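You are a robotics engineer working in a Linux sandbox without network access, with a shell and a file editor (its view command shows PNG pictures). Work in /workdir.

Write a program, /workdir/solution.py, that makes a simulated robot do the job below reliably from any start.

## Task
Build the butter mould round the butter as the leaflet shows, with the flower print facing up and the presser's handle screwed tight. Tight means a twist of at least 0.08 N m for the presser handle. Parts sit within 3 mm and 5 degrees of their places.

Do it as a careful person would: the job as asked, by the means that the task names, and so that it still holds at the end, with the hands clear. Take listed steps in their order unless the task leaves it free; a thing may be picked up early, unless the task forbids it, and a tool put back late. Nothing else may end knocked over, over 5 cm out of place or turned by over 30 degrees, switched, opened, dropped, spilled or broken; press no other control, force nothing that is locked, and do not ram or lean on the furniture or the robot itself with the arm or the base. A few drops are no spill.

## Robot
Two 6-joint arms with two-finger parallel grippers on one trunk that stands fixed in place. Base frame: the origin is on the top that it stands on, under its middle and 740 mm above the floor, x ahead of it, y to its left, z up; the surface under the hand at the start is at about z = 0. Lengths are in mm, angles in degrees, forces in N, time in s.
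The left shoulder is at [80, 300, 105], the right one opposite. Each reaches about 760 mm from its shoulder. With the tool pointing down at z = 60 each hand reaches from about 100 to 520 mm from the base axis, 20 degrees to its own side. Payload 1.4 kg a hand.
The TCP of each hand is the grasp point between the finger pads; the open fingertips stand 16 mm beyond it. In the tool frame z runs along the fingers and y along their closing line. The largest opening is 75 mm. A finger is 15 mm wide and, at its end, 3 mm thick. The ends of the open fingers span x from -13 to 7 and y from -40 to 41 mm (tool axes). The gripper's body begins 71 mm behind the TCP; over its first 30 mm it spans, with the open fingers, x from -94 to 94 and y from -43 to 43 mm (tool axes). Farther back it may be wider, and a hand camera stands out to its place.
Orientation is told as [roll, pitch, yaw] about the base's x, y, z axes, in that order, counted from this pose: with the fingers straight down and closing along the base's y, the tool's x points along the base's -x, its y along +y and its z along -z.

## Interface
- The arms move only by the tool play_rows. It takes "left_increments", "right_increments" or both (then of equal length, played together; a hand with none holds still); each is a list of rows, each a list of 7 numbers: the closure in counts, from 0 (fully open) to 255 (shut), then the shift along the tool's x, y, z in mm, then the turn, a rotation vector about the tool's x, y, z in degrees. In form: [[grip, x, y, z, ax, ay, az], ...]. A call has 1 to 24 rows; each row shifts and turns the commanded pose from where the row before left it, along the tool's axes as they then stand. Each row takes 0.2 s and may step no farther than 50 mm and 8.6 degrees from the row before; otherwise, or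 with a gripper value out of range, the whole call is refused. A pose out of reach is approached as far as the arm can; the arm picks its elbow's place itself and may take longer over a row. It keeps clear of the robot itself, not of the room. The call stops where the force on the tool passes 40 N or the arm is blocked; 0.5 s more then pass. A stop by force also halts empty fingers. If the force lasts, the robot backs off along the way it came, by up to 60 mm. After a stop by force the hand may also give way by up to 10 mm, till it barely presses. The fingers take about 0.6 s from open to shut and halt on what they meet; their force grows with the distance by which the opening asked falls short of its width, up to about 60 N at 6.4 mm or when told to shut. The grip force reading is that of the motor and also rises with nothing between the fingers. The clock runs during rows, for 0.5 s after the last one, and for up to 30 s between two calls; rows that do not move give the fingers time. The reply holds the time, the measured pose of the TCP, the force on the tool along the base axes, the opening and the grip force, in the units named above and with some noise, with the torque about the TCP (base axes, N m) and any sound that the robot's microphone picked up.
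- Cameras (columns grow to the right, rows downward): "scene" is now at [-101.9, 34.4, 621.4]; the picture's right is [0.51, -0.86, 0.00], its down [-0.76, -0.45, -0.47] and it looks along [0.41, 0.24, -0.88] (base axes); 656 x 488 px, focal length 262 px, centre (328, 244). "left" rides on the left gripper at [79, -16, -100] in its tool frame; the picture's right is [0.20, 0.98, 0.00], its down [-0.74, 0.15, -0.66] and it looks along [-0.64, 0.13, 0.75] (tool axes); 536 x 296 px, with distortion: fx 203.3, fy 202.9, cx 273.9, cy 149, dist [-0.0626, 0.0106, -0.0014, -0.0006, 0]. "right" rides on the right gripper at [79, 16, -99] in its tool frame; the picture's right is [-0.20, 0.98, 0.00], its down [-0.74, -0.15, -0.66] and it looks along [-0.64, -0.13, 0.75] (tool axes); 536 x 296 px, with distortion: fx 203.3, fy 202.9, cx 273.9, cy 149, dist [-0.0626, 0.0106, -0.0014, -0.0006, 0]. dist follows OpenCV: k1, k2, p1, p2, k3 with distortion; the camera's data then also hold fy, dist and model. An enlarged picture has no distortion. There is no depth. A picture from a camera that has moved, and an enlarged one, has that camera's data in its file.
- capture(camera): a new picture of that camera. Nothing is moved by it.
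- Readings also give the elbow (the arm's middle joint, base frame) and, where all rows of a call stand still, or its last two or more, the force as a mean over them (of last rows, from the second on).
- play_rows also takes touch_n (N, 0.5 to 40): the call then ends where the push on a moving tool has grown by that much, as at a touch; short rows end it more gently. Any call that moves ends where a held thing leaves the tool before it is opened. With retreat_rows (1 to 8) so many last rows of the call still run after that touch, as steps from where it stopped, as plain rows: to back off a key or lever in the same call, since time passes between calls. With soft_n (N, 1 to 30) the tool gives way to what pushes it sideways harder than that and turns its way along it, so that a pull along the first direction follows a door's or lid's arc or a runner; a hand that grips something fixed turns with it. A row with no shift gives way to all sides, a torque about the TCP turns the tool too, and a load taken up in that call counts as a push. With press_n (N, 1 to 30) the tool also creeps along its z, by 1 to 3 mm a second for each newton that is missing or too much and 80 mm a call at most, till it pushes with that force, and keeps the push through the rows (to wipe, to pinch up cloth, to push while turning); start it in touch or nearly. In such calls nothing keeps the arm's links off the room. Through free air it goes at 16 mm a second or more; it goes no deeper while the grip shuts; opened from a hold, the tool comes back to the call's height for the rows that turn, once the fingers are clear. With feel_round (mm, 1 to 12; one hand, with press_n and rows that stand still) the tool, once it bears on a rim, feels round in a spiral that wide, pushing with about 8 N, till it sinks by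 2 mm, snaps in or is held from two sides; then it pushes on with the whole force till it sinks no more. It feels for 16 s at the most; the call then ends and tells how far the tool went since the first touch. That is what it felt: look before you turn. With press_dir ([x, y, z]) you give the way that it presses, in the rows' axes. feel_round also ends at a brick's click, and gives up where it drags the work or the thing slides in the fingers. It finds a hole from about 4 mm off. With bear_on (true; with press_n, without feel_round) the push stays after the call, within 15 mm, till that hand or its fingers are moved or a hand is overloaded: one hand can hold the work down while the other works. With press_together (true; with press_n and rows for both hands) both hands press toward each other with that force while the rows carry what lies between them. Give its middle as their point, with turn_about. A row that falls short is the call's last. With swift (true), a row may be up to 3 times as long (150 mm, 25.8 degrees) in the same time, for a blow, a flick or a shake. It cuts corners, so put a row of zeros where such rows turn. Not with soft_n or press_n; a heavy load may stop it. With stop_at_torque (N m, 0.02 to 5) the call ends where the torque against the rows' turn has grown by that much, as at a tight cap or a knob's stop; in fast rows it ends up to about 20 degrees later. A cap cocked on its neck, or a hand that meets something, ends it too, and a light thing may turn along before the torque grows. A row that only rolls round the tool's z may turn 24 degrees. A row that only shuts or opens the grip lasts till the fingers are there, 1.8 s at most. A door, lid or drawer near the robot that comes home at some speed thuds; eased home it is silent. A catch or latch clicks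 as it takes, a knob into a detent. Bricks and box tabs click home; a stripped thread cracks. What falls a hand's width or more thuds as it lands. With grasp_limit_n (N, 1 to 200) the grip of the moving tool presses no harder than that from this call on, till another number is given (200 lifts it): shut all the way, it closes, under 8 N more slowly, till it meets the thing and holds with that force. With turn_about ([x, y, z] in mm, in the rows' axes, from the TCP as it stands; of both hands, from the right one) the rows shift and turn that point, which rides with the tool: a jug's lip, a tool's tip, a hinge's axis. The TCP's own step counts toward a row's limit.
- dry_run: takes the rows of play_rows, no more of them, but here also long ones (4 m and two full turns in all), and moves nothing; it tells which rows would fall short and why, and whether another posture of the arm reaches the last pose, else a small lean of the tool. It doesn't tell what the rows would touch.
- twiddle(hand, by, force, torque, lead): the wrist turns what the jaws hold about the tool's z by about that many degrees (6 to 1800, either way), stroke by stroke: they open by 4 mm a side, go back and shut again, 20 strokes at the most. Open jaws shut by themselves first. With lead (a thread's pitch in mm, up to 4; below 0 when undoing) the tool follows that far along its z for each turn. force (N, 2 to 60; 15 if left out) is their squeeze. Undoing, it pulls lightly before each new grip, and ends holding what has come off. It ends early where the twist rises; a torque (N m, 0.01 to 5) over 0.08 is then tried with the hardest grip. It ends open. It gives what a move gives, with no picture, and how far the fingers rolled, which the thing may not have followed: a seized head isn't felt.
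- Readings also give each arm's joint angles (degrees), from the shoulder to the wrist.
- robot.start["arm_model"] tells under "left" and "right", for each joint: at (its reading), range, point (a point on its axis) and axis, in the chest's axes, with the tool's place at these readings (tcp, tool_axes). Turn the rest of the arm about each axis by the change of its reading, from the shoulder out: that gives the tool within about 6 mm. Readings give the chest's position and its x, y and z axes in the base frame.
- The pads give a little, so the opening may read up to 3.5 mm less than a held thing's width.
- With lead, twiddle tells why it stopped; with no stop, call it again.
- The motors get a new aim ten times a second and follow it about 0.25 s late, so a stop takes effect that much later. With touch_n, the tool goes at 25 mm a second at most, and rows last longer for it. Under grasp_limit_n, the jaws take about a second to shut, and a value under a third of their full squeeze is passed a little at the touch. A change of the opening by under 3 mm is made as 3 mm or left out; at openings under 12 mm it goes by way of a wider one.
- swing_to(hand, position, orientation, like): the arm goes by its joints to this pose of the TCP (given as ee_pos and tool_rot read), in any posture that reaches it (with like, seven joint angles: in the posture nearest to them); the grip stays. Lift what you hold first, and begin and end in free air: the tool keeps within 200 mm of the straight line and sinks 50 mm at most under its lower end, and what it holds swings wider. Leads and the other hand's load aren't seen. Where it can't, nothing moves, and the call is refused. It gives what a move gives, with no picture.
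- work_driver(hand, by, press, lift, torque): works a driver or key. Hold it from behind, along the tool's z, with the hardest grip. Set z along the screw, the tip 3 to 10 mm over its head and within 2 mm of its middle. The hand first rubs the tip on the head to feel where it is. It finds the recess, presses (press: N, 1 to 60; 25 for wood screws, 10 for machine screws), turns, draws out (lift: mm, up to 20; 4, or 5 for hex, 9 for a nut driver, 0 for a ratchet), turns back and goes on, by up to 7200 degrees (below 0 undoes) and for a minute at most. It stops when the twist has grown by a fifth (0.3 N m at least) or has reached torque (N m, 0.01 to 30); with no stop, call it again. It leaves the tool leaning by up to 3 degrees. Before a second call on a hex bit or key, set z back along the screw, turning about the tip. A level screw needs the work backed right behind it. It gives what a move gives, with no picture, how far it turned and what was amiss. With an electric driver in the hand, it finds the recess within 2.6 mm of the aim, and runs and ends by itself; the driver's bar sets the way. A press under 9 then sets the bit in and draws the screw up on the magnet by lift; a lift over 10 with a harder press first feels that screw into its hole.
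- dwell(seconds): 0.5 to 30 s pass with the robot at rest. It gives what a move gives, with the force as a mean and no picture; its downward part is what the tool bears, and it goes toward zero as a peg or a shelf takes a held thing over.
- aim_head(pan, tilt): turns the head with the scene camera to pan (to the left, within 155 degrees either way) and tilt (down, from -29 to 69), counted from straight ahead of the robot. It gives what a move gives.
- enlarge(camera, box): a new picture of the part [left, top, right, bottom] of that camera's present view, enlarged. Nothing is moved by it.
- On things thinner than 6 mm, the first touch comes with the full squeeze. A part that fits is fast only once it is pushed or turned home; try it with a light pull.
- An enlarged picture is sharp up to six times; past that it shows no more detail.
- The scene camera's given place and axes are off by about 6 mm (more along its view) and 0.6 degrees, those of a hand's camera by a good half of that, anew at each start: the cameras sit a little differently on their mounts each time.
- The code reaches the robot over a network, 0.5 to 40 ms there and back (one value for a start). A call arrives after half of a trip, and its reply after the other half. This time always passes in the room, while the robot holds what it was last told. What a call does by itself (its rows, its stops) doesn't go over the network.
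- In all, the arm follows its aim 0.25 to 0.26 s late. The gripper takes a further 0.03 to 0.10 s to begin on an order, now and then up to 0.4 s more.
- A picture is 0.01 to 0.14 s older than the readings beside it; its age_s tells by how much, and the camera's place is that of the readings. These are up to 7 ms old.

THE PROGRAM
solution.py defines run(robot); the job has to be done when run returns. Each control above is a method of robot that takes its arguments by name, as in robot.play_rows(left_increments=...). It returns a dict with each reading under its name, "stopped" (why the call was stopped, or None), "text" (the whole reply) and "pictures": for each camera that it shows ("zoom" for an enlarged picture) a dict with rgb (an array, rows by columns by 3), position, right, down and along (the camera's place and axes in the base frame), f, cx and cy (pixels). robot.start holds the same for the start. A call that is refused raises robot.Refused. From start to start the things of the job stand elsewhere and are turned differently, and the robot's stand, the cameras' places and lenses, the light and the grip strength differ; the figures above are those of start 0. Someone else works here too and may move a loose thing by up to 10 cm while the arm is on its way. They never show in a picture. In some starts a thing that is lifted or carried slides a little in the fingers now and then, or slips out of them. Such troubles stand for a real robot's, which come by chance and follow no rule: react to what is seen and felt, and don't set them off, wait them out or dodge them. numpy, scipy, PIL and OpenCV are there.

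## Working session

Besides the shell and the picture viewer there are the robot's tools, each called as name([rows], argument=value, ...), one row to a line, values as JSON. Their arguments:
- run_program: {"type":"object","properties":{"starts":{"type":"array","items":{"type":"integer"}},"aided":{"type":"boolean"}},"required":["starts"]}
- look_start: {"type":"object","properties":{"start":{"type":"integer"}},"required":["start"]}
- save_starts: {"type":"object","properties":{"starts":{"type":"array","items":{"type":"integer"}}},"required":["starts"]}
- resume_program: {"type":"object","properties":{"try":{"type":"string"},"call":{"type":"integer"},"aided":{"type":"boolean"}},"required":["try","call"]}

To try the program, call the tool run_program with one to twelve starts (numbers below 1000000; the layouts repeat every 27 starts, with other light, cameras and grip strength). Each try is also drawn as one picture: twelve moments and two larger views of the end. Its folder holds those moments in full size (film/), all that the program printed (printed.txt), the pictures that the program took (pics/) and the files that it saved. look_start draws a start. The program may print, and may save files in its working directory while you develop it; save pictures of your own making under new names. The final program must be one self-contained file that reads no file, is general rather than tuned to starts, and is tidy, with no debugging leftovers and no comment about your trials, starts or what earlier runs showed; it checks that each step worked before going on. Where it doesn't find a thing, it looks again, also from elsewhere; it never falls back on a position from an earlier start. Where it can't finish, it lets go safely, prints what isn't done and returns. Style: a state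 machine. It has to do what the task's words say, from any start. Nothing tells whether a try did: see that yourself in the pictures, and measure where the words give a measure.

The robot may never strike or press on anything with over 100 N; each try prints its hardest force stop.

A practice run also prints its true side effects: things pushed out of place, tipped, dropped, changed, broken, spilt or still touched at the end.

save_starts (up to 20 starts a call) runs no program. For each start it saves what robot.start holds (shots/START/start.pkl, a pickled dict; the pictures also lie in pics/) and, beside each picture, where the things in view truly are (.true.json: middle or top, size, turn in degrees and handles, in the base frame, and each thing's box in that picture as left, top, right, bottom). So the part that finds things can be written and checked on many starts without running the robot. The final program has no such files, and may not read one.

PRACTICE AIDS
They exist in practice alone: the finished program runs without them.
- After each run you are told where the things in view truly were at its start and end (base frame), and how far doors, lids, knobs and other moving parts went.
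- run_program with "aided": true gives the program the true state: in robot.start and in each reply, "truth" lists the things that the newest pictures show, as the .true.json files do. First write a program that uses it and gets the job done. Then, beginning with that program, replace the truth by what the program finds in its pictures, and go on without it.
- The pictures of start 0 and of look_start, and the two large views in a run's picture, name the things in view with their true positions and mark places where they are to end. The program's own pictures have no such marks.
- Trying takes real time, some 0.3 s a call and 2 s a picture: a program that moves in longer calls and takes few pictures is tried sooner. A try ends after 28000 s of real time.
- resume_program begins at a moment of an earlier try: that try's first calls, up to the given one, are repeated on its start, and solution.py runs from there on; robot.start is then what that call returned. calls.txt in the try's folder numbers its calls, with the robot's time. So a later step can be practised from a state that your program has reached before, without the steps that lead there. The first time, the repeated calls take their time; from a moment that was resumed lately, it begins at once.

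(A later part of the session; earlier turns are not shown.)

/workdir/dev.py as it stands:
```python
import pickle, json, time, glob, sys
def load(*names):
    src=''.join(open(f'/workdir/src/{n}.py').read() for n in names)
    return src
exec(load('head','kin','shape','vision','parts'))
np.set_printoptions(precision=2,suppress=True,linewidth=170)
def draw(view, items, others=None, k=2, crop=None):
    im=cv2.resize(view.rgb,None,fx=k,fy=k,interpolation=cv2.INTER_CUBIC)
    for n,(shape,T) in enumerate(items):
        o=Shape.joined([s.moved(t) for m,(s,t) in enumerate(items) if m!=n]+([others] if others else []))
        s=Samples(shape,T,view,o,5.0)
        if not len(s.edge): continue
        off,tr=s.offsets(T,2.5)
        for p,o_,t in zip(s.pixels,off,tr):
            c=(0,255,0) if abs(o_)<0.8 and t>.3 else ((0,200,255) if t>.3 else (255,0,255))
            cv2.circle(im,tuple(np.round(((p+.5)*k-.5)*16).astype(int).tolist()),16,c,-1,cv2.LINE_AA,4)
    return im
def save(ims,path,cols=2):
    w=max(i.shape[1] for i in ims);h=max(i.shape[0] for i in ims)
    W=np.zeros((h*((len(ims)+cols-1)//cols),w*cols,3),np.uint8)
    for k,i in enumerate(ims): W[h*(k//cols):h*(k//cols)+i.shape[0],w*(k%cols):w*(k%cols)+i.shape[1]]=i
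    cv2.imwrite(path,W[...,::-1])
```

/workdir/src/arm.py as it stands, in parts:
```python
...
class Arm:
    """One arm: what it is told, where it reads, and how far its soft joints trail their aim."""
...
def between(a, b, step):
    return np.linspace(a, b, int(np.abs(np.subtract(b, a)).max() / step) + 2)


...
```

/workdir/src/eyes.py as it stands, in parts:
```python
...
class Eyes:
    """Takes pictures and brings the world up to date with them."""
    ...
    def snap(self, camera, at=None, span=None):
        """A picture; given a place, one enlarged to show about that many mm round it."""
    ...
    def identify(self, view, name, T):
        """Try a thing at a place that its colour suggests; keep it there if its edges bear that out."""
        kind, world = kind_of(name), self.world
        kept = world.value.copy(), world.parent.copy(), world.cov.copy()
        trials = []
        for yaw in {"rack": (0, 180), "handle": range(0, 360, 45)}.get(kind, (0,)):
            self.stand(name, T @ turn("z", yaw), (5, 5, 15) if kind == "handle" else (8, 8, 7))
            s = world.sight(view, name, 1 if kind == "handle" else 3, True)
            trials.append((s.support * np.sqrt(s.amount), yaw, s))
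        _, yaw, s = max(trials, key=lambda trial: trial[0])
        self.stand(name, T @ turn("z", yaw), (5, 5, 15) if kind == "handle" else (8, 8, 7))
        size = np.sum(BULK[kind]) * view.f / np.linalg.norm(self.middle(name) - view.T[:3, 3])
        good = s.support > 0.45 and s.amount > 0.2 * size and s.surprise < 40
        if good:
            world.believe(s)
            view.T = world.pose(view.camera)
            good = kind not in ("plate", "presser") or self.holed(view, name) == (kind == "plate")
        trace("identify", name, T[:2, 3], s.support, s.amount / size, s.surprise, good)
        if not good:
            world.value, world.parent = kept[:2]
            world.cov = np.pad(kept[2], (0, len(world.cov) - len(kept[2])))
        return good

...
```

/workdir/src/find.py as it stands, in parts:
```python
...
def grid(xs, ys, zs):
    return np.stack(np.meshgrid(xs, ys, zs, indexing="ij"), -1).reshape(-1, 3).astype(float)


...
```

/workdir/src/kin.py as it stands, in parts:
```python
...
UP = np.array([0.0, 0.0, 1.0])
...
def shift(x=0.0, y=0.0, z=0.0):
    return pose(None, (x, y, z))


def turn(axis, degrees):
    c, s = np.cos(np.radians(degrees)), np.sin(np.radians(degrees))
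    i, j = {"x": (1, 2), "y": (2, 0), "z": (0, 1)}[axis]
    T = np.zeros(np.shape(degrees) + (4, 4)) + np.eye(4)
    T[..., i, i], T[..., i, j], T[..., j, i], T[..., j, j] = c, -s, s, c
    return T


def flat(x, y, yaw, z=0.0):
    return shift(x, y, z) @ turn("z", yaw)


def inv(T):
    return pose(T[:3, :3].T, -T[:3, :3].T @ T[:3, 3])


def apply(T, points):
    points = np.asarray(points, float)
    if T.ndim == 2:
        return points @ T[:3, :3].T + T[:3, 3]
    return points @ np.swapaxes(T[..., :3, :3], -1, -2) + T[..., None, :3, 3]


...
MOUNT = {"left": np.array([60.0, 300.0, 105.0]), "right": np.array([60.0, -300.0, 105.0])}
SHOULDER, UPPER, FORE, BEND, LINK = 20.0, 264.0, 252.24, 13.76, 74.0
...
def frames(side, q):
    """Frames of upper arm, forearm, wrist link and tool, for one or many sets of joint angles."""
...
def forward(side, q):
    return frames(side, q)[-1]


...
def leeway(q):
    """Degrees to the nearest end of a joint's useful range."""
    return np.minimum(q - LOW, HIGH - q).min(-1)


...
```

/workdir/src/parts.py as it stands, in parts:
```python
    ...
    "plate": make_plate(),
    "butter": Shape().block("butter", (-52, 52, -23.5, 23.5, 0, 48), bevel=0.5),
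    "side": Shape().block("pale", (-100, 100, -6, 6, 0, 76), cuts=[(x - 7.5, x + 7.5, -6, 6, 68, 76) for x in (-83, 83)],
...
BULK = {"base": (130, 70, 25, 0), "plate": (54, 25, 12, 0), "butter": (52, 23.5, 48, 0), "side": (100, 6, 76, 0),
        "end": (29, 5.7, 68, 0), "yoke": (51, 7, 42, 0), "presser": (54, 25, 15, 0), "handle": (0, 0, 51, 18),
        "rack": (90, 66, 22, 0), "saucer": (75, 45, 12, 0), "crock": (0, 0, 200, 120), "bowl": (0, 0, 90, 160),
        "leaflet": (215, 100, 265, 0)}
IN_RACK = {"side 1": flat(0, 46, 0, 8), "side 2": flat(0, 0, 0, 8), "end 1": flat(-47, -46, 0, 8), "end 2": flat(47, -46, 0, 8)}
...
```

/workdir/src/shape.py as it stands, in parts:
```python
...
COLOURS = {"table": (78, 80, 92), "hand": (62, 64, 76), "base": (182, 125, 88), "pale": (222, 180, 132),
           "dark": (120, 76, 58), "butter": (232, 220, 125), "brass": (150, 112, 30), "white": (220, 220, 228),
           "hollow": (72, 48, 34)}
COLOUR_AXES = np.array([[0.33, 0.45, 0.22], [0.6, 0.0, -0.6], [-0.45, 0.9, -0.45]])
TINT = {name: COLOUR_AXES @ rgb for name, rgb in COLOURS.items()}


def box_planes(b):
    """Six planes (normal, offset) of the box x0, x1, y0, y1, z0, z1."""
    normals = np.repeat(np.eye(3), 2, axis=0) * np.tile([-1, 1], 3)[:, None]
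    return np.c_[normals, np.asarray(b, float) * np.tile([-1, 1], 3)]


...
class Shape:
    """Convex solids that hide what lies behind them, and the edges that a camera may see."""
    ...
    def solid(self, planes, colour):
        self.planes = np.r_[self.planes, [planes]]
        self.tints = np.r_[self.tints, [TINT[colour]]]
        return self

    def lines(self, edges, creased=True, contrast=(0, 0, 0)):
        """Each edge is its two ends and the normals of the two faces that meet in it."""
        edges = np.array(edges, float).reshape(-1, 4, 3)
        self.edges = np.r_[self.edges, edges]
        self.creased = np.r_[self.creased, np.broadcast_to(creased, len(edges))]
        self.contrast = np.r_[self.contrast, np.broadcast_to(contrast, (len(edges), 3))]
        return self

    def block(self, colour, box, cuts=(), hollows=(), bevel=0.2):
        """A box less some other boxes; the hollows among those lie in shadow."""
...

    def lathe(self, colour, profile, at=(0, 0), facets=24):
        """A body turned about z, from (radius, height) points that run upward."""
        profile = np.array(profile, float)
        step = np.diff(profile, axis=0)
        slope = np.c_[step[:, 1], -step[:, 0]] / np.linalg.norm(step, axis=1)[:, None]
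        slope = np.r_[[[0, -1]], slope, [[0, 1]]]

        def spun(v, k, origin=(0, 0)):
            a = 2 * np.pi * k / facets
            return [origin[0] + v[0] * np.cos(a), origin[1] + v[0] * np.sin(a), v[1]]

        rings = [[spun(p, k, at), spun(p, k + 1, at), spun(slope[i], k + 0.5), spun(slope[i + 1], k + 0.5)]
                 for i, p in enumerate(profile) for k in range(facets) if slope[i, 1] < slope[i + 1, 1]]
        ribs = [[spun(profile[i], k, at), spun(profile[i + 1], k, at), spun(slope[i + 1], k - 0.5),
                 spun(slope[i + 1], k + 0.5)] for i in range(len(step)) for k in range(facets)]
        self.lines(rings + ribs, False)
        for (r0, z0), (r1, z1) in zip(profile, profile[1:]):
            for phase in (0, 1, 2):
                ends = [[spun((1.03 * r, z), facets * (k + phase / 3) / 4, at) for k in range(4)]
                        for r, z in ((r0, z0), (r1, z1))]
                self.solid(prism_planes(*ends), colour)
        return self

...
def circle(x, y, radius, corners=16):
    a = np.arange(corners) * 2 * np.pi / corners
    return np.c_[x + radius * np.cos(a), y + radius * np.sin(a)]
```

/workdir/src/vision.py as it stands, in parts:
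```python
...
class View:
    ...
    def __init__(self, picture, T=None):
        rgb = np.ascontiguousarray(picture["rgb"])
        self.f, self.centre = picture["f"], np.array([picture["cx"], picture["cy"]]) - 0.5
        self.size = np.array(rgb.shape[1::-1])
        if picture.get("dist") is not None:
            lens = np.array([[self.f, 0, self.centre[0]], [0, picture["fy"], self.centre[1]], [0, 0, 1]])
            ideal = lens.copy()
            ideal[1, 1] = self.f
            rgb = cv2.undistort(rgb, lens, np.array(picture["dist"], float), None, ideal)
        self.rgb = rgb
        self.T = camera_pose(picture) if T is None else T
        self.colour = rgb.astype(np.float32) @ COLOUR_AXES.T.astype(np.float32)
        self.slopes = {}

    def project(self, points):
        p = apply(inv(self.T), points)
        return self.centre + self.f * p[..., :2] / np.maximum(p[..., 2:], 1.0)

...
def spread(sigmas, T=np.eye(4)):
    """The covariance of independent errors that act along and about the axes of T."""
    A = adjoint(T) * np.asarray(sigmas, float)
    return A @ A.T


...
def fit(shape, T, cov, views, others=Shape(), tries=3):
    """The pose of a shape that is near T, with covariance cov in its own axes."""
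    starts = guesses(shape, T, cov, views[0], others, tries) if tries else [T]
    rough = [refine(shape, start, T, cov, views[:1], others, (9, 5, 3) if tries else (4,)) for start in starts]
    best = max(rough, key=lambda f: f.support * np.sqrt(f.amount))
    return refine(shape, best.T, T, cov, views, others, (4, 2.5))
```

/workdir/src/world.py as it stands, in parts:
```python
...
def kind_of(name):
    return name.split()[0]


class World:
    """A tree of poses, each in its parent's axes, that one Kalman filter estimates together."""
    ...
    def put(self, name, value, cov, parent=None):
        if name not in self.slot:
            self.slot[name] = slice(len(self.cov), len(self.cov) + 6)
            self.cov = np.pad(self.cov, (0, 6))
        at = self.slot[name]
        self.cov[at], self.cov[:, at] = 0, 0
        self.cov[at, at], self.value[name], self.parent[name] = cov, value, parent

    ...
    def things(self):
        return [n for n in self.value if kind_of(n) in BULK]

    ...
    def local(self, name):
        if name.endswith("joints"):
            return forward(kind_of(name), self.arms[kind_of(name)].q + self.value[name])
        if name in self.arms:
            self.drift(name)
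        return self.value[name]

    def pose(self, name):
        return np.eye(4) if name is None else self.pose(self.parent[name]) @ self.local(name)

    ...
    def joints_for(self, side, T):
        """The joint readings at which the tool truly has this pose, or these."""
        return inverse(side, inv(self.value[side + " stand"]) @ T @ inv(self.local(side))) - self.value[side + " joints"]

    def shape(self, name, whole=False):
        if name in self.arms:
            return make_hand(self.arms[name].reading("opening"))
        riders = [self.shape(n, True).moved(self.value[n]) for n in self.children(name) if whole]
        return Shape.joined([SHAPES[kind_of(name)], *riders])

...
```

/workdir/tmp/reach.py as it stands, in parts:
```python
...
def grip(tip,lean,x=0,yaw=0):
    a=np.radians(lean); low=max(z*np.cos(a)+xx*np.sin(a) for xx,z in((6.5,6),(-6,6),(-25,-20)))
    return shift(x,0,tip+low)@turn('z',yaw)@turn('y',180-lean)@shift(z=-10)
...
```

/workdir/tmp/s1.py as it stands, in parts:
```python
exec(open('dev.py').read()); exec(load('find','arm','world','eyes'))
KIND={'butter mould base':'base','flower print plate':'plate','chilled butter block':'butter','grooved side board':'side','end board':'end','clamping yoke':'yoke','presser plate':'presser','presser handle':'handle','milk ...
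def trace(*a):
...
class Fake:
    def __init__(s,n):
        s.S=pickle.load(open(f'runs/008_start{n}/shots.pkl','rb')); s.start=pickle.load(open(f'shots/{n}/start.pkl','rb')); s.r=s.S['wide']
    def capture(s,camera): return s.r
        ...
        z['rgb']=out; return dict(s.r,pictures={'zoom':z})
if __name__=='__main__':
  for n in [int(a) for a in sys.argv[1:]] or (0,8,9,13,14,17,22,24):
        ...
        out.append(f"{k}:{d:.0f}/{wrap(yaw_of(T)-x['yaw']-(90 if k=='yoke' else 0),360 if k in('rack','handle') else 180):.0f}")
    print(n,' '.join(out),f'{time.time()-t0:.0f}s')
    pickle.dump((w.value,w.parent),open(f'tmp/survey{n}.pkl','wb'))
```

View /workdir/tmp/a.png

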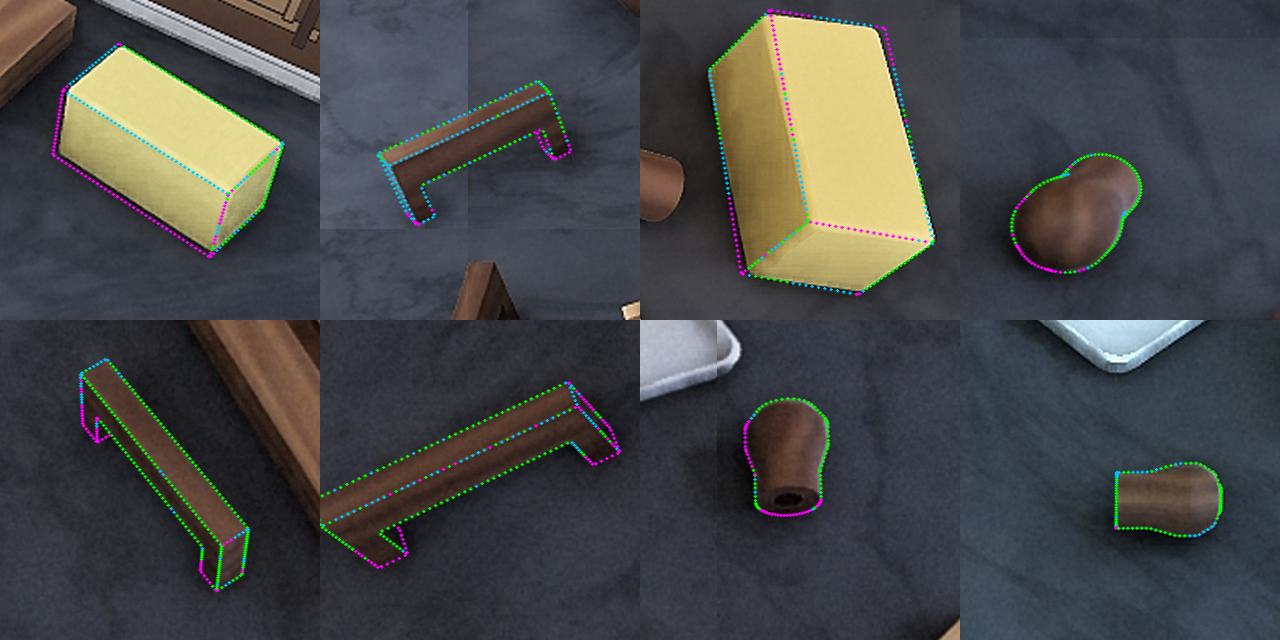

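```bash
cd /workdir; python3 - <<'E'
s=open('/workdir/src/shape.py').read()
s=s.replace('''COLOUR_AXES = np.array([[0.33, 0.45, 0.22], [0.6, 0.0, -0.6], [-0.45, 0.9, -0.45]])
TINT = {name: COLOUR_AXES @ rgb for name, rgb in COLOURS.items()}
''','''COLOUR_AXES = np.array([[0.33, 0.45, 0.22], [0.6, 0.0, -0.6], [-0.45, 0.9, -0.45]], np.float32)


def tint_of(rgb):
    """Brightness, and two measures of hue that a shadow hardly changes."""
    tint = np.asarray(rgb, np.float32) @ COLOUR_AXES.T
    tint[..., 1:] *= 170 / (tint[..., :1] + 30)
    return tint


TINT = {name: tint_of(rgb) for name, rgb in COLOURS.items()}
''')
open('/workdir/src/shape.py','w').write(s)
s=open('/workdir/src/vision.py').read()
s=s.replace("rgb.astype(np.float32) @ COLOUR_AXES.T.astype(np.float32)","tint_of(rgb)")
open('/workdir/src/vision.py','w').write(s)
E
cat > tmp/s3.py <<'E'
__name__='x'
exec(open('tmp/s1.py').read())
from scipy.optimize import minimize
V=[]
for n in (0,8,9,13,17,22,24):
    r=Fake(n); arms={s:Arm(r,s) for s in MOUNT}; w=World(arms,r.start); e=Eyes(r,w); e.snap('scene')
    x=[x for x in json.load(open(f'shots/{n}/pics/000_scene.true.json'))['things'] if 'chilled' in x['name']][0]; print(x['size'],x['foot_top_z'],end=' ')
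    T=flat(*x['centre'][:2],x['yaw'],x['foot_top_z'][0]); v=e.snap('scene',T[:3,3]+20*UP,200)
    f=fit(SHAPES['butter'],T,spread([8,8,4,.5,.5,3]),[v]); V.append((v,f.T))
print()
for hx,hy,h,b in ((52,23.5,48,.5),(52,23.5,48,1),(52,23.5,48,1.3),(52,23.5,48,1.6),(52,23.5,48,2),(52,23.5,46,1),(51,23,48,1)):
    sh=Shape().block('butter',(-hx,hx,-hy,hy,0,h),bevel=b); sh.creased[:]=False
    print(hx,hy,h,b,np.array([fit(sh,T,spread([3,3,3,.3,.3,1]),[v],tries=1).support for v,T in V]))
E
python3 tmp/s3.py
```

```text
[104.0, 47.0, 48.0] [0.0, 48.0] [104.0, 47.0, 48.0] [0.0, 48.0] [104.0, 47.0, 48.0] [0.0, 48.0] [104.0, 47.0, 48.0] [0.0, 48.0] [104.0, 47.0, 48.0] [0.0, 48.0] [104.0, 47.0, 48.0] [0.0, 48.0] [104.0, 47.0, 48.0] [0.0, 48.0] 
52 23.5 48 0.5 [0.62 0.87 0.92 0.94 0.92 0.86 0.66]
52 23.5 48 1 [0.87 0.64 0.86 0.79 0.86 0.89 0.76]
52 23.5 48 1.3 [0.82 0.62 0.59 0.66 0.63 0.49 0.75]
52 23.5 48 1.6 [0.73 0.93 0.94 0.68 0.94 0.48 0.6 ]
52 23.5 48 2 [0.64 0.93 0.94 0.67 0.93 0.44 0.55]
52 23.5 46 1 [0.74 0.64 0.71 0.68 0.68 0.58 0.54]
51 23 48 1 [0.85 0.54 0.57 0.59 0.61 0.52 0.69]
```

```bash
cd /workdir; cat >> tmp/s3.py <<'E'
ims=[]
sh=Shape().block('butter',(-52,52,-23.5,23.5,0,48),bevel=1.0); sh.creased[:]=False
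for v,T in (V[0],V[3],V[5]):
    f=fit(sh,T,spread([3,3,3,.3,.3,1]),[v],tries=1); im=draw(v,[(sh,f.T)],k=1); c=np.clip(v.project(apply(f.T,[0,0,24])).astype(int),170,[486,318])
    ims.append(im[c[1]-170:c[1]+170,c[0]-170:c[0]+170])
S=pickle.load(open('runs/006_start3/shots.pkl','rb')); print(list(S))
save([cv2.resize(i,None,fx=1.4,fy=1.4,interpolation=cv2.INTER_CUBIC) for i in ims],'tmp/a.png',3)
E
python3 tmp/s3.py | tail -1; grep -n -i butter measure.py tmp/m2.py | head
```

```text
['scene0', 'gripR0', 'handle', 'handle_z4', 'handle2', 'handle2_z4', 'handle3', 'handle3_z4', 'presser', 'presser_z2', 'presser_z5', 'plate', 'plate_z2', 'base', 'base_z2', 'base_z4', 'base2', 'base2_z3', 'gripR_-90', 'gripR_0', 'gripR_90', 'yoke', 'yoke_z2', 'yoke2', 'yoke2_z2', 'rack', 'rack_z2', 'rack2', 'rack2_z2', 'rack3', 'rack3_z2', 's_rack', 's_rackA', 's_yoke', 's_base', 's_leaf', 's_leaf8', 's_leaf9', 's_handle', 'scene1']
```

View /workdir/tmp/a.png

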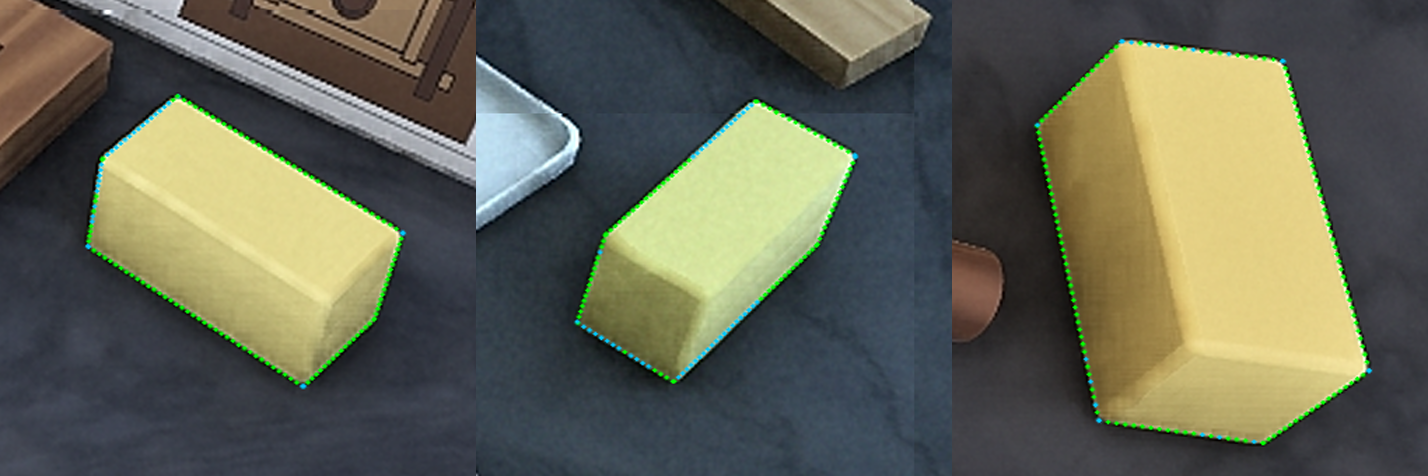

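```bash
cd /workdir; python3 - <<'E'
s=open('/workdir/src/shape.py').read()
s=s.replace('''    def lathe(self''','''    def rounded(self, colour, box, radius):
        """A box whose edges are rounded off, so that only its outline is sharp."""
        core = Shape().block(colour, np.array(box) + np.tile([radius, -radius], 3), bevel=0)
        for a, b, n1, n2 in core.edges:
            arc = [np.cos(t) * n1 + np.sin(t) * n2 for t in np.linspace(0, np.pi / 2, 9)]
            self.lines([[a + radius * arc[k], b + radius * arc[k], arc[k - 1], arc[k + 1]] for k in (1, 3, 5, 7)], False)
        return self.solid(box_planes(np.array(box) + np.tile([0.3, -0.3], 3) * radius), colour)

    def lathe(self''')
open('/workdir/src/shape.py','w').write(s)
s=open('/workdir/src/parts.py').read()
s=s.replace('Shape().block("butter", (-52, 52, -23.5, 23.5, 0, 48), bevel=0.5)','Shape().rounded("butter", (-52, 52, -23.5, 23.5, 0, 48), 4)')
open('/workdir/src/parts.py','w').write(s)
s=open('/workdir/src/eyes.py').read()
s=s.replace("good = s.support > 0.45 and s.amount > 0.2 * size","good = s.support > 0.4 and s.amount > 0.15 * size")
open('/workdir/src/eyes.py','w').write(s)
E
python3 tmp/s1.py 0 8 9 13 14 17 22 24 | grep -v -e scenery | awk '/identify/{printf "%s %s/%s/%s/%s; ", $2,$(NF-3),$(NF-2),$(NF-1),substr($NF,1,1); next}{print ""; print}'
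```

```text
base 0.88/1.12/1.37/T; rack 0.8/1.88/3.64/T; butter 0.97/0.36/2.88/T; plate 0.58/0.81/0.68/F; plate 0.9/0.76/0.96/T; presser 0.91/0.77/0.37/T; yoke 0.67/0.7/0.63/T; yoke 0.66/0.47/0.17/T; handle 0.77/0.34/0.74/T; 
0 base:9/-1 plate:7/-0 butter:9/0 yoke:11/0 yoke:10/-0 presser:7/0 handle:7/-90 bowl:2/-86 saucer:7/3 leaflet:12/1 rack:9/-0 5s
base 0.88/1.11/0.83/T; rack 0.74/2.18/7.93/T; butter 0.97/0.35/0.94/T; plate 0.64/0.82/0.49/F; plate 0.87/0.76/0.3/T; presser 0.83/0.77/0.15/T; yoke 0.71/0.26/0.33/T; yoke 0.67/0.52/0.05/T; handle 0.63/0.41/1.39/T; 
8 base:4/0 plate:5/0 butter:6/-0 yoke:7/-0 yoke:8/-0 presser:5/0 handle:5/-90 bowl:4/-78 rack:7/-0 saucer:3/-2 5s
base 0.92/1.19/2.88/T; rack 0.72/2.34/3.76/T; butter 0.98/0.34/1.04/T; plate 0.89/0.82/2.3/T; presser 0.84/0.64/2.59/T; yoke 0.69/0.61/0.84/T; yoke 0.69/0.66/0.5/T; handle 0.69/0.37/3.32/T; 
9 base:4/-0 plate:10/-0 butter:7/-1 yoke:4/-0 yoke:3/0 presser:8/-1 handle:11/-91 saucer:14/-4 leaflet:17/2 crock:4/87 rack:4/-1 5s
base 0.85/1.08/1.17/T; rack 0.8/2.02/1.97/T; butter 0.96/0.36/1.59/T; plate 0.94/0.47/0.56/T; presser 0.85/0.75/0.1/T; yoke 0.66/0.54/0.3/T; yoke 0.67/0.6/0.21/T; handle 0.78/0.33/0.21/T; 
13 base:6/-1 plate:3/0 butter:2/-0 yoke:4/-1 yoke:4/0 presser:2/0 handle:3/-91 crock:14/76 saucer:15/-1 rack:4/0 leaflet:17/-3 4s
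base 0.91/1.18/1.79/T; rack 0.79/1.83/3.31/T; butter 0.97/0.18/0.88/T; plate 0.93/0.73/0.49/T; presser 0.86/0.95/3.23/T; yoke 0.73/0.59/0.11/T; yoke 0.65/0.7/0.3/T; handle 0.6/0.31/0.16/T; 
14 base:2/-0 plate:2/1 butter:2/0 yoke:3/1 yoke:3/-0 presser:4/0 handle:2/-90 saucer:5/-1 crock:13/-90 rack:3/0 leaflet:6/2 bowl:3/-90 5s
base 0.92/1.16/0.64/T; rack 0.77/2.2/5.06/T; butter 0.98/0.34/1.0/T; plate 0.6/0.85/0.26/F; plate 0.95/0.75/0.41/T; presser 0.79/0.81/0.82/T; yoke 0.62/0.57/0.37/T; yoke 0.68/0.72/0.28/T; handle 0.7/0.33/0.48/T; 
17 base:4/0 plate:5/-0 butter:6/0 yoke:5/-1 yoke:5/0 presser:4/0 handle:6/-90 bowl:14/-76 saucer:1/-0 rack:6/-0 5s
base 0.94/1.12/2.97/T; rack 0.83/2.09/4.57/T; butter 0.98/0.45/5.23/T; plate 0.64/0.57/1.12/F; plate 0.94/0.77/0.66/T; presser 0.93/0.55/0.9/T; yoke 0.8/0.68/0.81/T; yoke 0.72/0.65/1.39/T; handle 0.64/0.38/6.98/T; 
22 base:6/0 plate:6/-0 butter:6/-0 yoke:6/0 yoke:6/-0 presser:6/-0 handle:6/-90 rack:5/-0 saucer:6/-1 bowl:7/-90 crock:9/-90 leaflet:14/-2 5s
base 0.9/1.19/2.53/T; rack 0.72/1.97/2.61/T; butter 0.94/0.37/2.26/T; plate 0.89/0.78/2.78/T; presser 0.8/0.57/1.53/T; yoke 0.62/0.49/0.05/T; yoke 0.57/0.71/1.91/T; handle 0.55/0.36/0.11/T; 
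24 base:5/0 plate:2/-0 butter:4/-0 yoke:4/-0 yoke:5/0 presser:2/-0 handle:2/-90 rack:4/0 crock:9/78 saucer:11/1 leaflet:3/-5 5s
```

```bash
cd /workdir
cat > src/plan.py <<'E'


# ---------------------------------------------------------------- planning grips and paths

Grip = namedtuple("Grip", "T width depth drop cost")
Leg = namedtuple("Leg", "name side grip spin goal place cost")
SPINS = {"side": [0], "handle": range(0, 360, 15)}
ENTRY = {"plate": 10, "butter": 2, "side": 8, "end": 68, "yoke": 30, "presser": 8, "handle": 14}
CLEAR = 8.0


def pinch(kind, width, depth, drop=0.0, x=0.0, yaws=(0,), cost=0.0):
    """Grips from above, at many leans about the closing line, with the fingertips this deep below the top."""
    grips = []
    for lean in range(-45, 66, 5):
        a = np.radians(lean)
        low = max(z * np.cos(a) + u * np.sin(a) for u, z in ((6.5, 6), (-6, 6), (-25, -20)))
        grips += [Grip(shift(x, 0, BULK[kind][2] - depth + low) @ turn("z", yaw) @ turn("y", 180 - lean) @ shift(z=-10),
                       width, depth, drop, cost + (lean / 45) ** 2) for yaw in yaws]
    return grips


GRIPS = {
    "plate": pinch("plate", 50, 9.5),
    "butter": pinch("butter", 47, 32),
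    "side": pinch("side", 12, 10.5, 4.5, yaws=(0, 180), cost=0.5)
    + pinch("side", 12, 20, 1, 75, (0, 180)) + pinch("side", 12, 20, 1, -75, (0, 180)),
    "end": pinch("end", 11.4, 11, 5) + pinch("end", 58, 12, 14, yaws=(90,), cost=1.5),
    "yoke": pinch("yoke", 14, 12, 1),
    "presser": pinch("presser", 50, 10, 5),
    "handle": [Grip(shift(z=35) @ turn("y", 180 - lean) @ shift(z=-4), 36, 28, 0, (lean / 90) ** 2) for lean in range(-90, 91, 5)],
}


def hand_balls(side, opening):
    """Balls (x, y, z, radius) that fill the hand, in the tool's axes; the first are the points of the fingers' ends."""
    half, eye = opening / 2, -17 if side == "left" else 17
    tips = [(x, s * (half + y), z, 0) for z, back, thick in ((16, -6, 2.75), (7, -12.7, 4.3), (-9.8, -25.3, 7.3))
            for x in (back, back / 2 + 3, 6.5) for y in (0, thick) for s in (-1, 1)]
    bones = [(x, s * (half + y), z, r) for z, back, y, r in ((-25, -33, 7.5, 9), (-45, -52, 13, 14))
             for x in np.linspace(back, -2, 4) for s in (-1, 1)]
    body = [(x, y, -71, 21) for x in (-78, -44, -10) for y in (-max(half + 12, 28), 0, max(half + 12, 28))]
    rest = [(-44, 0, z, 38) for z in (-110, -150, -190)] + [(87, eye, -107, 25), (55, eye, -112, 18), (20, 0, -112, 18)]
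    return np.array(tips + bones + body + rest, float)


TIPS = 36
ARM_BALLS = [np.array(b, float) for b in ([(0, 0, 264, 55), (0, 0, 190, 45)], [(-20, 0, z, 50) for z in (50, 120, 190, 252)],
                                          [(0, 0, 35, 42), (-30, 0, 74, 40), (-65, 0, 74, 40)])]


def skin(kind):
    """Balls that cover a carried thing."""
    x, y, z, r = BULK[kind]
    points = grid(np.linspace(-x, x, int(x / 8) + 1), np.linspace(-y, y, int(y / 12) + 1 + (y > 0)), [r, z / 2, z - r])
    return np.c_[points, np.full(len(points), r)]


class Room:
    """Everything that an arm has to keep clear of, as boxes with rounded outlines."""

    def __init__(self, world, leaving=()):
        self.world = world
        solids = [(world.pose(n), BULK[kind_of(n)]) for n in world.things()
                  if n not in leaving and kind_of(n) != "leaflet" and world.parent[n] not in MOUNT]
        solids += [(shift(*at[:2]), (0, 0, 150, 52)) for at in MOUNT.values()]
        solids += [(np.eye(4), (0, 0, 60, 50)), (turn("y", -10), (0, 0, 700, 35))]
        if "leaflet" in world.value:
            solids.append((world.pose("leaflet") @ shift(y=96) @ turn("x", 27) @ shift(y=-40), (215, 50, 305, 0)))
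        if "presser" in world.things() and "presser" not in leaving and world.parent["presser"] not in MOUNT:
            solids.append((world.pose("presser"), (0, 0, 29, 6)))
        self.frames = np.array([inv(T) for T, _ in solids], np.float32)
        self.sizes = np.array([size for _, size in solids], np.float32)

    def gaps(self, centres):
        """From each point to the nearest thing or the table."""
        points = centres.reshape(-1, 3).astype(np.float32)
        p = points @ np.swapaxes(self.frames[:, :3, :3], 1, 2) + self.frames[:, None, :3, 3]
        x, y, z, r = self.sizes.T[..., None]
        u, v = np.abs(p[..., 0]) - x, np.abs(p[..., 1]) - y
        aside = np.hypot(np.maximum(u, 0), np.maximum(v, 0)) + np.minimum(np.maximum(u, v), 0) - r
        above = np.abs(p[..., 2] - z / 2) - z / 2
        gap = np.hypot(np.maximum(aside, 0), np.maximum(above, 0)) + np.minimum(np.maximum(aside, above), 0)
        return np.minimum(gap.min(0), points[:, 2]).reshape(centres.shape[:-1])

    def clearance(self, side, qs, balls):
        """For sets of joint readings: the gap of each of these balls in the tool's axes, and last that of the arm."""
        *links, _ = frames(side, qs + self.world.value[side + " joints"])
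        tool = self.world.tool_at(side, qs)
        centres = apply(tool, balls[:, :3])
        own = (centres - links[0][..., None, :3, 3]) @ links[0][..., :3, :3]
        own[..., 2] -= np.clip(own[..., 2], 0, UPPER)
        gaps = np.minimum(self.gaps(centres), np.linalg.norm(own, axis=-1) - 35) - balls[:, 3]
        arm = np.concatenate([self.gaps(apply(T, b[:, :3])) - b[:, 3] for T, b in zip(links, ARM_BALLS)], -1)
        return np.concatenate([gaps, arm.min(-1, keepdims=True)], -1)


def strain(q):
    """The cost of a posture: nothing in the midst of the joints' ranges, without bound near their ends."""
    room = leeway(q)
    return np.where(room > 1.5, np.minimum(8 / np.maximum(room, 1), 8) ** 1.5 * 0.5, np.inf)


def above(world, side, T, height):
    """Joint readings that hold the tool this much higher, leaning outward as far as the wrist needs it."""
    outward = flat(*T[:2, 3], np.degrees(np.arctan2(*(T[:3, 3] - MOUNT[side])[1::-1])), T[2, 3])
    qs = world.joints_for(side, shift(z=height) @ outward @ turn("y", -np.arange(0, 70, 3.0)) @ inv(outward) @ T)
    return qs[np.argmax(np.minimum(leeway(qs), 4.0))]


def find_path(world, side, start, end, balls):
    """Joint stops that lead from start to end clear of everything, by way of raised or folded postures if need be."""
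    room = Room(world)
    ends = room.clearance(side, np.array([start, end]), balls).min(0)

    def detours(q):
        T = world.tool_at(side, q)
        raised = [above(world, side, T, h) for h in (25, 60, 130)]
        folded = np.r_[q[0], -10, 90, 35, 0, q[5]]
        return [[], raised[:1], raised[:2], raised, raised[:2] + [folded]]

    known = {}

    def cost(a, b):
        key = (*a, *b)
        if key not in known:
            qs = between(a, b, 2.5)
            gaps = room.clearance(side, qs, balls)
            steps = np.linalg.norm(np.diff(world.tool_at(side, qs)[:, :3, 3], axis=0), axis=1)
            tight = np.clip(1 - gaps.min(1) / 35, 0, 2) ** 2
            barred = (gaps < np.minimum(CLEAR, ends - 1.0)).any() or leeway(qs[1:]).min() < min(0, leeway(a))
            known[key] = steps.sum() + np.abs(b - a).max() * 3 + 12 * steps @ (tight[1:] + tight[:-1]) + 1e5 * barred
        return known[key]

    arrivals = detours(end)
    paths = [[start, *out, *back[::-1], end] for out in detours(start) for back in arrivals]
    price, path = min(((sum(map(cost, p, p[1:])), p) for p in paths), key=lambda pair: pair[0])
    return path[1:] if price < 1e5 else None


def screw_sweep(world, side, tools, axis):
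    """How many degrees the tool can be turned clockwise, and against that, round an upright axis."""
    angles = np.arange(10, 121, 10)
    spans = []
    for way in (-1, 1):
        moves = shift(*axis) @ turn("z", way * angles) @ shift(*-axis)
        fine = leeway(world.joints_for(side, moves @ tools[..., None, :, :])) > 4
        spans.append(10 * np.cumprod(fine, -1).sum(-1))
    return spans


class Router:
    """Finds the cheapest way to bring a part to a goal: in one grip, or by setting it down to grip it anew."""

    def __init__(self, world, name, goals):
        self.world, self.name, self.kind, self.goals = world, name, kind_of(name), goals
        self.grips = GRIPS[self.kind]
        self.spins = turn("z", np.array(SPINS.get(self.kind, [0, 180]), float))
        self.room = Room(world, [name])
        self.nodes = [(None, world.pose(name), 14 if world.parent[name] == "rack" else 4)]
        self.nodes += [(goal, T, ENTRY[self.kind]) for goal, T in goals.items()]
        self.costs = self.reach(self.nodes)
        self.checked = set()

    def lifts(self, entry):
        return np.array([max(entry + CLEAR, g.depth + g.drop + 5) for g in self.grips])

    def reach(self, nodes):
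        """Costs by the arms' reach alone, for each node, spin, arm and grip."""
        costs = np.full((len(nodes), len(self.spins), 2, len(self.grips)), np.inf)
        tools = np.array([T for _, T, _ in nodes])[:, None, None] @ self.spins[:, None] @ np.array([g.T for g in self.grips])
        rise = np.array([self.lifts(entry) for _, _, entry in nodes])[:, None] + np.zeros(tools.shape[:3])
        level = (np.abs(tools[..., 2, 1]) < 0.3) & (tools[..., 2, 2] < -0.3)
        for s, side in enumerate(MOUNT):
            near = level & (np.linalg.norm(tools[..., :2, 3] - MOUNT[side][:2], axis=-1) < 680)
            lifted = tools[near]
            lifted[:, 2, 3] += rise[near]
            costs[:, :, s][near] = np.maximum(*(strain(self.world.joints_for(side, T)) for T in (tools[near], lifted)))
            costs[:, :, s] += 8 * tools[..., 2, 1] ** 2 + np.array([g.cost for g in self.grips]) / 2
            for n, (goal, T, _) in enumerate(nodes):
                if goal == "handle":
                    onward, _ = screw_sweep(self.world, side, shift(z=ENTRY["handle"]) @ tools[n], T[:3, 3])
                    costs[n, :, s] += np.where(onward >= 40, 3 - onward / 40 + 20 * (1 + tools[n, ..., 2, 2]), np.inf)
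        return costs

    def check(self, n, k, s, g):
        """Add the cost of coming close to other things."""
        (goal, T, entry), grip, side = self.nodes[n], self.grips[g], list(MOUNT)[s]
        heights = np.linspace(grip.drop if goal else 0, self.lifts(entry)[g], 3)
        qs = self.world.joints_for(side, np.array([shift(z=h) for h in heights]) @ T @ self.spins[k] @ grip.T)
        gaps = self.room.clearance(side, qs, hand_balls(side, min(grip.width + (6 if goal else 18), 75))).min(0)
        tips, rest = gaps[:TIPS].min(), gaps[TIPS:].min()
        self.costs[n, k, s, g] += np.inf if min(tips - 0.7, rest) < 0 else 2 * max(0, 1 - rest / 15) ** 2
        self.checked.add((n, k, s, g))

    def add_rests(self, free):
        """Offer places on the table where the part may be set down."""
        places = grid(np.arange(120, 560, 45), np.arange(-630, 631, 45), [0])
        x, y, _, r = BULK[self.kind]
        ring = np.c_[circle(0, 0, max(x + r, 40) + 20, 12), np.zeros(12)]
        rests = [(np.eye(4), [0]), (LYING, range(0, 360, 45))] if self.kind == "handle" else \
            [(np.eye(4), range(0, 360 if self.kind == "side" else 180, 30))]
        nodes, crowding = [], []
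        for rest, yaws in rests:
            for T in (flat(*p[:2], yaw) for p in places for yaw in yaws):
                outline = apply(T, grid(np.linspace(-x - r - 15, x + r + 15, 9), [-y - r - 25, 0, y + r + 25], [0]))
                gap = self.room.gaps(outline + 22 * UP).min()
                if gap > 15 and free(outline):
                    nodes.append((None, T @ rest, 4))
                    crowding.append(1 - min(self.room.gaps(apply(T, ring) + 60 * UP).min() / 60, 1))
        if nodes:
            self.nodes += nodes
            self.costs = np.r_[self.costs, self.reach(nodes) + 0.5 * np.array(crowding)[:, None, None, None]]

    def route(self, busy, most):
        """The first leg of the best route of at most so many legs."""
        first_rest = 1 + len(self.goals)
        for _ in range(400):
            costs = self.costs.min(1).reshape(len(self.nodes), -1)
            left = np.where(np.arange(len(self.nodes)) < first_rest, 0.0, np.inf)
            left[0], stages = np.inf, []
            for _ in range(most):
                carry = (costs + left[:, None]).min(0)
                stages.append(((costs + left[:, None]).argmin(0), (costs + carry).argmin(1)))
                left[first_rest:] = (costs + carry).min(1)[first_rest:] + 3.0
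            total = costs[0] + carry + np.repeat([0 if side == busy else 0.4 for side in MOUNT], len(self.grips))
            if not np.isfinite(total.min()):
                return None
            steps, n, hold = [], 0, total.argmin()
            for stage in range(most - 1, -1, -1):
                s, g = divmod(hold, len(self.grips))
                steps += [(m, self.costs[m, :, s, g].argmin(), s, g) for m in (n, stages[stage][0][hold])]
                n = steps[-1][0]
                if n < first_rest:
                    break
                hold = stages[stage - 1][1][n]
            unchecked = [step for step in steps if step not in self.checked]
            if not unchecked:
                (_, k, s, g), (n, j, _, _) = steps[:2]
                goal, T, _ = self.nodes[n]
                self.legs = len(steps) // 2
                return Leg(self.name, list(MOUNT)[s], self.grips[g], self.spins[k], goal, T @ self.spins[j], total.min())
            for step in unchecked:
                self.check(*step)
        return None


def choose_leg(world, names, goals, busy, free):
    """The next move for any of these like parts toward any of these goals."""
    routers = [Router(world, name, goals) for name in names]
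    legs = [leg for leg in (router.route(busy, 1) for router in routers) if leg]
    if not legs or min(leg.cost for leg in legs) > 6:
        for router in routers:
            router.add_rests(free)
        legs += [leg for leg in (router.route(busy, 3) for router in routers) if leg]
    return min(legs, key=lambda leg: leg.cost, default=None)
E
python3 - <<'E'
s=open('/workdir/src/world.py').read()
s=s.replace('''    def shape(self, name''','''    def tool_at(self, side, q):
        return self.value[side + " stand"] @ forward(side, q + self.value[side + " joints"]) @ self.local(side)

    def shape(self, name''')
open('/workdir/src/world.py','w').write(s)
s=open('/workdir/src/parts.py').read()
s=s.replace('''LYING =''','''PLACES = {"plate": shift(z=25), "butter": shift(z=37), "side A": flat(0, 32, 0, 17), "side B": flat(0, -32, 180, 17),
          "end A": flat(61.3, 0, 90, 25), "end B": flat(-61.3, 0, 90, 25), "yoke A": flat(83, 0, 90, 63),
          "yoke B": flat(-83, 0, 90, 63), "presser": shift(z=85), "handle": shift(z=100)}
LYING =''')
open('/workdir/src/parts.py','w').write(s)
E
cat > tmp/p1.py <<'E'
exec(open('dev.py').read()); exec(load('find','arm','world','eyes','plan'))
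KIND={'butter mould base':'base','flower print plate':'plate','chilled butter block':'butter','grooved side board':'side','end board':'end','clamping yoke':'yoke','presser plate':'presser','presser handle':'handle','milk setting bowl':'bowl','butter saucer':'saucer','leaflet':'leaflet','board rack':'rack','cream crock':'crock'}
def truth_world(n):
    class R: start=pickle.load(open(f'shots/{n}/start.pkl','rb'))
    arms={s:Arm(R,s) for s in MOUNT}; w=World(arms,R.start); seen=set(); c=0
    for f in glob.glob(f'shots/{n}/pics/*.true.json'):
        for x in json.load(open(f))['things']:
            k=KIND[x['name']]; key=(k,*x['centre'])
            if key in seen or k in('side','end'): continue
            seen.add(key); T=flat(*x['centre'][:2],x['yaw']+{'yoke':90,'handle':-90,'leaflet':180}.get(k,0))
            if k=='yoke': c+=1; k=f'yoke {c}'
            w.put(k,T@(LYING if k=='handle' else shift(z=x['foot_top_z'][0])),np.eye(6))
    for b,T in IN_RACK.items(): w.put(b,T,np.eye(6),'rack')
    return w
free=lambda p:(p[:,0]>60).all() and (np.abs(p[:,1])<500).all()
if __name__=='__main__':
  for n in [int(a) for a in sys.argv[1:]] or range(27):
    w=truth_world(n); out=[]; t0=time.time(); busy=None; filled=set(); done=set()
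    for kind in ('plate','butter','side','side','end','end','yoke','yoke','presser','handle'):
        names=[m for m in w.things() if kind_of(m)==kind and m not in done]
        goals={g:w.pose('base')@T for g,T in PLACES.items() if kind_of(g)==kind and g not in filled}
        if not names: out.append(kind[:2]+':?'); continue
        s=kind[:2]+':'
        for _ in range(4):
            leg=choose_leg(w,names,goals,busy,free)
            if leg is None: s+='NONE'; g=list(goals)[0]; w.put(names[0],PLACES[g],np.eye(6),'base'); filled.add(g); done.add(names[0]); break
            busy=leg.side; G=leg.grip.T; lean=np.degrees(np.arctan2(-G[2,0],-G[2,2]))
            s+=f"{leg.side[0]}{lean:.0f}"+('e' if leg.grip.width==58 else 'c' if kind=='side' and leg.grip.depth<12 else '')
            if leg.goal: s+=f'({leg.cost:.0f})' if leg.cost>3 else ''; w.put(leg.name,PLACES[leg.goal],np.eye(6),'base'); filled.add(leg.goal); done.add(leg.name); break
            s+='>'; w.put(leg.name,leg.place,np.eye(6))
        out.append(s)
    print(n,' '.join(out),f'{time.time()-t0:.0f}s',flush=True)
E
python3 tmp/p1.py
```

```text
0 pl:l10 bu:l10 si:l5 si:l0>l10 en:l25 en:l25e yo:l15 yo:NONE pr:l15 ha:l-40>l15 1s
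1 pl:r-20>r10 bu:r15 si:l15 si:l15 en:l20 en:l20 yo:l15 yo:l20 pr:l25 ha:NONE 1s
2 pl:l10 bu:l30 si:l0 si:l-10 en:l20 en:l30 yo:l15 yo:l40 pr:r25 ha:r50>l20 1s
3 pl:r10 bu:r15 si:r25 si:l30 en:l30 en:r35 yo:l20 yo:? pr:r20 ha:r-40>r20 1s
4 pl:r0 bu:r15 si:l15 si:l20 en:l-20 en:r25 yo:r25 yo:l15 pr:r30 ha:r-45>r15 1s
5 pl:r5 bu:r10 si:r15 si:l10 en:l25 en:r30 yo:l20 yo:l35 pr:r10 ha:NONE 1s
6 pl:l15 bu:l-20>l10 si:l10 si:l5>l15 en:l20 en:l20e yo:l10 yo:l-30 pr:l15 ha:NONE 2s
7 pl:? bu:r10 si:r15 si:r15>r10 en:l35 en:l45 yo:l30 yo:l40 pr:r10 ha:NONE 2s
8 pl:l10 bu:l15 si:l15 si:l25>l10 en:l35 en:l30e yo:l-15 yo:NONE pr:l15 ha:r-40>l25(3) 1s
9 pl:r10 bu:r-5 si:r10 si:r20 en:r20 en:r20 yo:r20 yo:r40 pr:r-5 ha:NONE 1s
10 pl:r5 bu:r5 si:r15 si:r0 en:r-20 en:r25 yo:r-10 yo:l35 pr:r10 ha:r60(12) 1s
11 pl:r0 bu:r15 si:r10 si:l-15>r20 en:l40 en:l40 yo:l35 yo:r10 pr:r15 ha:NONE 2s
12 pl:l5 bu:l15 si:l10 si:l0>l5 en:l15e en:l20e yo:l-5 yo:NONE pr:l15 ha:l-40>l10 1s
13 pl:r5 bu:r15 si:r10 si:l45 en:r30 en:r25e yo:r-15 yo:l15>r-40 pr:r40 ha:r50>r20 1s
14 pl:r0 bu:r-10 si:r15 si:r15>r0 en:r20 en:r25 yo:r20 yo:l45 pr:r15 ha:r-40>r20 1s
15 pl:r10 bu:r-5 si:r25 si:l10 en:l25 en:r45 yo:r15 yo:r30 pr:r10 ha:r-40>r10 1s
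16 pl:l5 bu:l45 si:l10 si:l5 en:l20e en:l20e yo:l5 yo:l20 pr:r0>l10 ha:NONE 1s
17 pl:l0 bu:l-5 si:l35 si:l-20c(4) en:l20 en:l25 yo:l15 yo:l20 pr:l-5 ha:r-40>l20 1s
18 pl:r0 bu:r5 si:r5 si:r20 en:r20 en:r20 yo:r10 yo:l-35(4) pr:r5 ha:r-45>r10 1s
19 pl:l5 bu:r20 si:l10 si:l15 en:l20 en:l25 yo:l15 yo:l20 pr:r15 ha:r-40>l15 1s
20 pl:r-5 bu:r0 si:r5 si:r-5 en:r20 en:r20 yo:r25 yo:l10>r20 pr:r-5 ha:r50>r15 1s
21 pl:r5 bu:r-10 si:l10 si:l15 en:l-20 en:r50 yo:l15 yo:l45>r15 pr:r-15 ha:r50(9) 2s
22 pl:l10 bu:r30 si:l10 si:l5 en:l-25 en:r45 yo:l-10 yo:l5>r30 pr:r-20 ha:r-45>l25 1s
23 pl:l5 bu:l15 si:l10 si:l10>l5 en:l15e en:l25e yo:l20 yo:l35>r50 pr:l15 ha:r-45>l15 1s
24 pl:r-5 bu:r15 si:r40 si:l10>r30 en:l35 en:l40 yo:l35 yo:r-5 pr:r10 ha:r65(13) 2s
25 pl:r0 bu:r5 si:r10 si:l35 en:r25 en:r25 yo:r15 yo:r20 pr:r10 ha:r-45>r10 1s
26 pl:l30 bu:l10 si:l10 si:l5 en:l15 en:l20 yo:l10 yo:l20 pr:l-10 ha:l55(10) 2s
```

```bash
cd /workdir; cat > tmp/p2.py <<'E'
__name__='x'
exec(open('tmp/p1.py').read())
for n in range(27):
    w=truth_world(n); B=w.pose('base'); out=[]
    for g in ('yoke A','yoke B'):
        res=[]
        for h in (0,12,38):
            best=(99,)
            for side in MOUNT:
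                for sk in sorted(range(-30,31,2),key=abs):
                    G=np.array([x.T for x in GRIPS['yoke']])
                    T=shift(z=h)@B@PLACES[g]@shift(z=22)@turn('x',sk)@shift(z=-22)@turn('z',np.array([0.,180]))[:,None]@G
                    l=leeway(w.joints_for(side,T))
                    if l.max()>3:
                        i=np.where((l>3).any(0))[0]; best=min(best,(abs(sk),side[0],int(min(-45+5*i,key=abs)))); break
            res.append(best)
        if res[2][0]>0: print(n,g,res)
E
python3 tmp/p2.py
```

```text
8 yoke B [(0, 'l', -45), (2, 'l', -40), (4, 'l', 65)]
```

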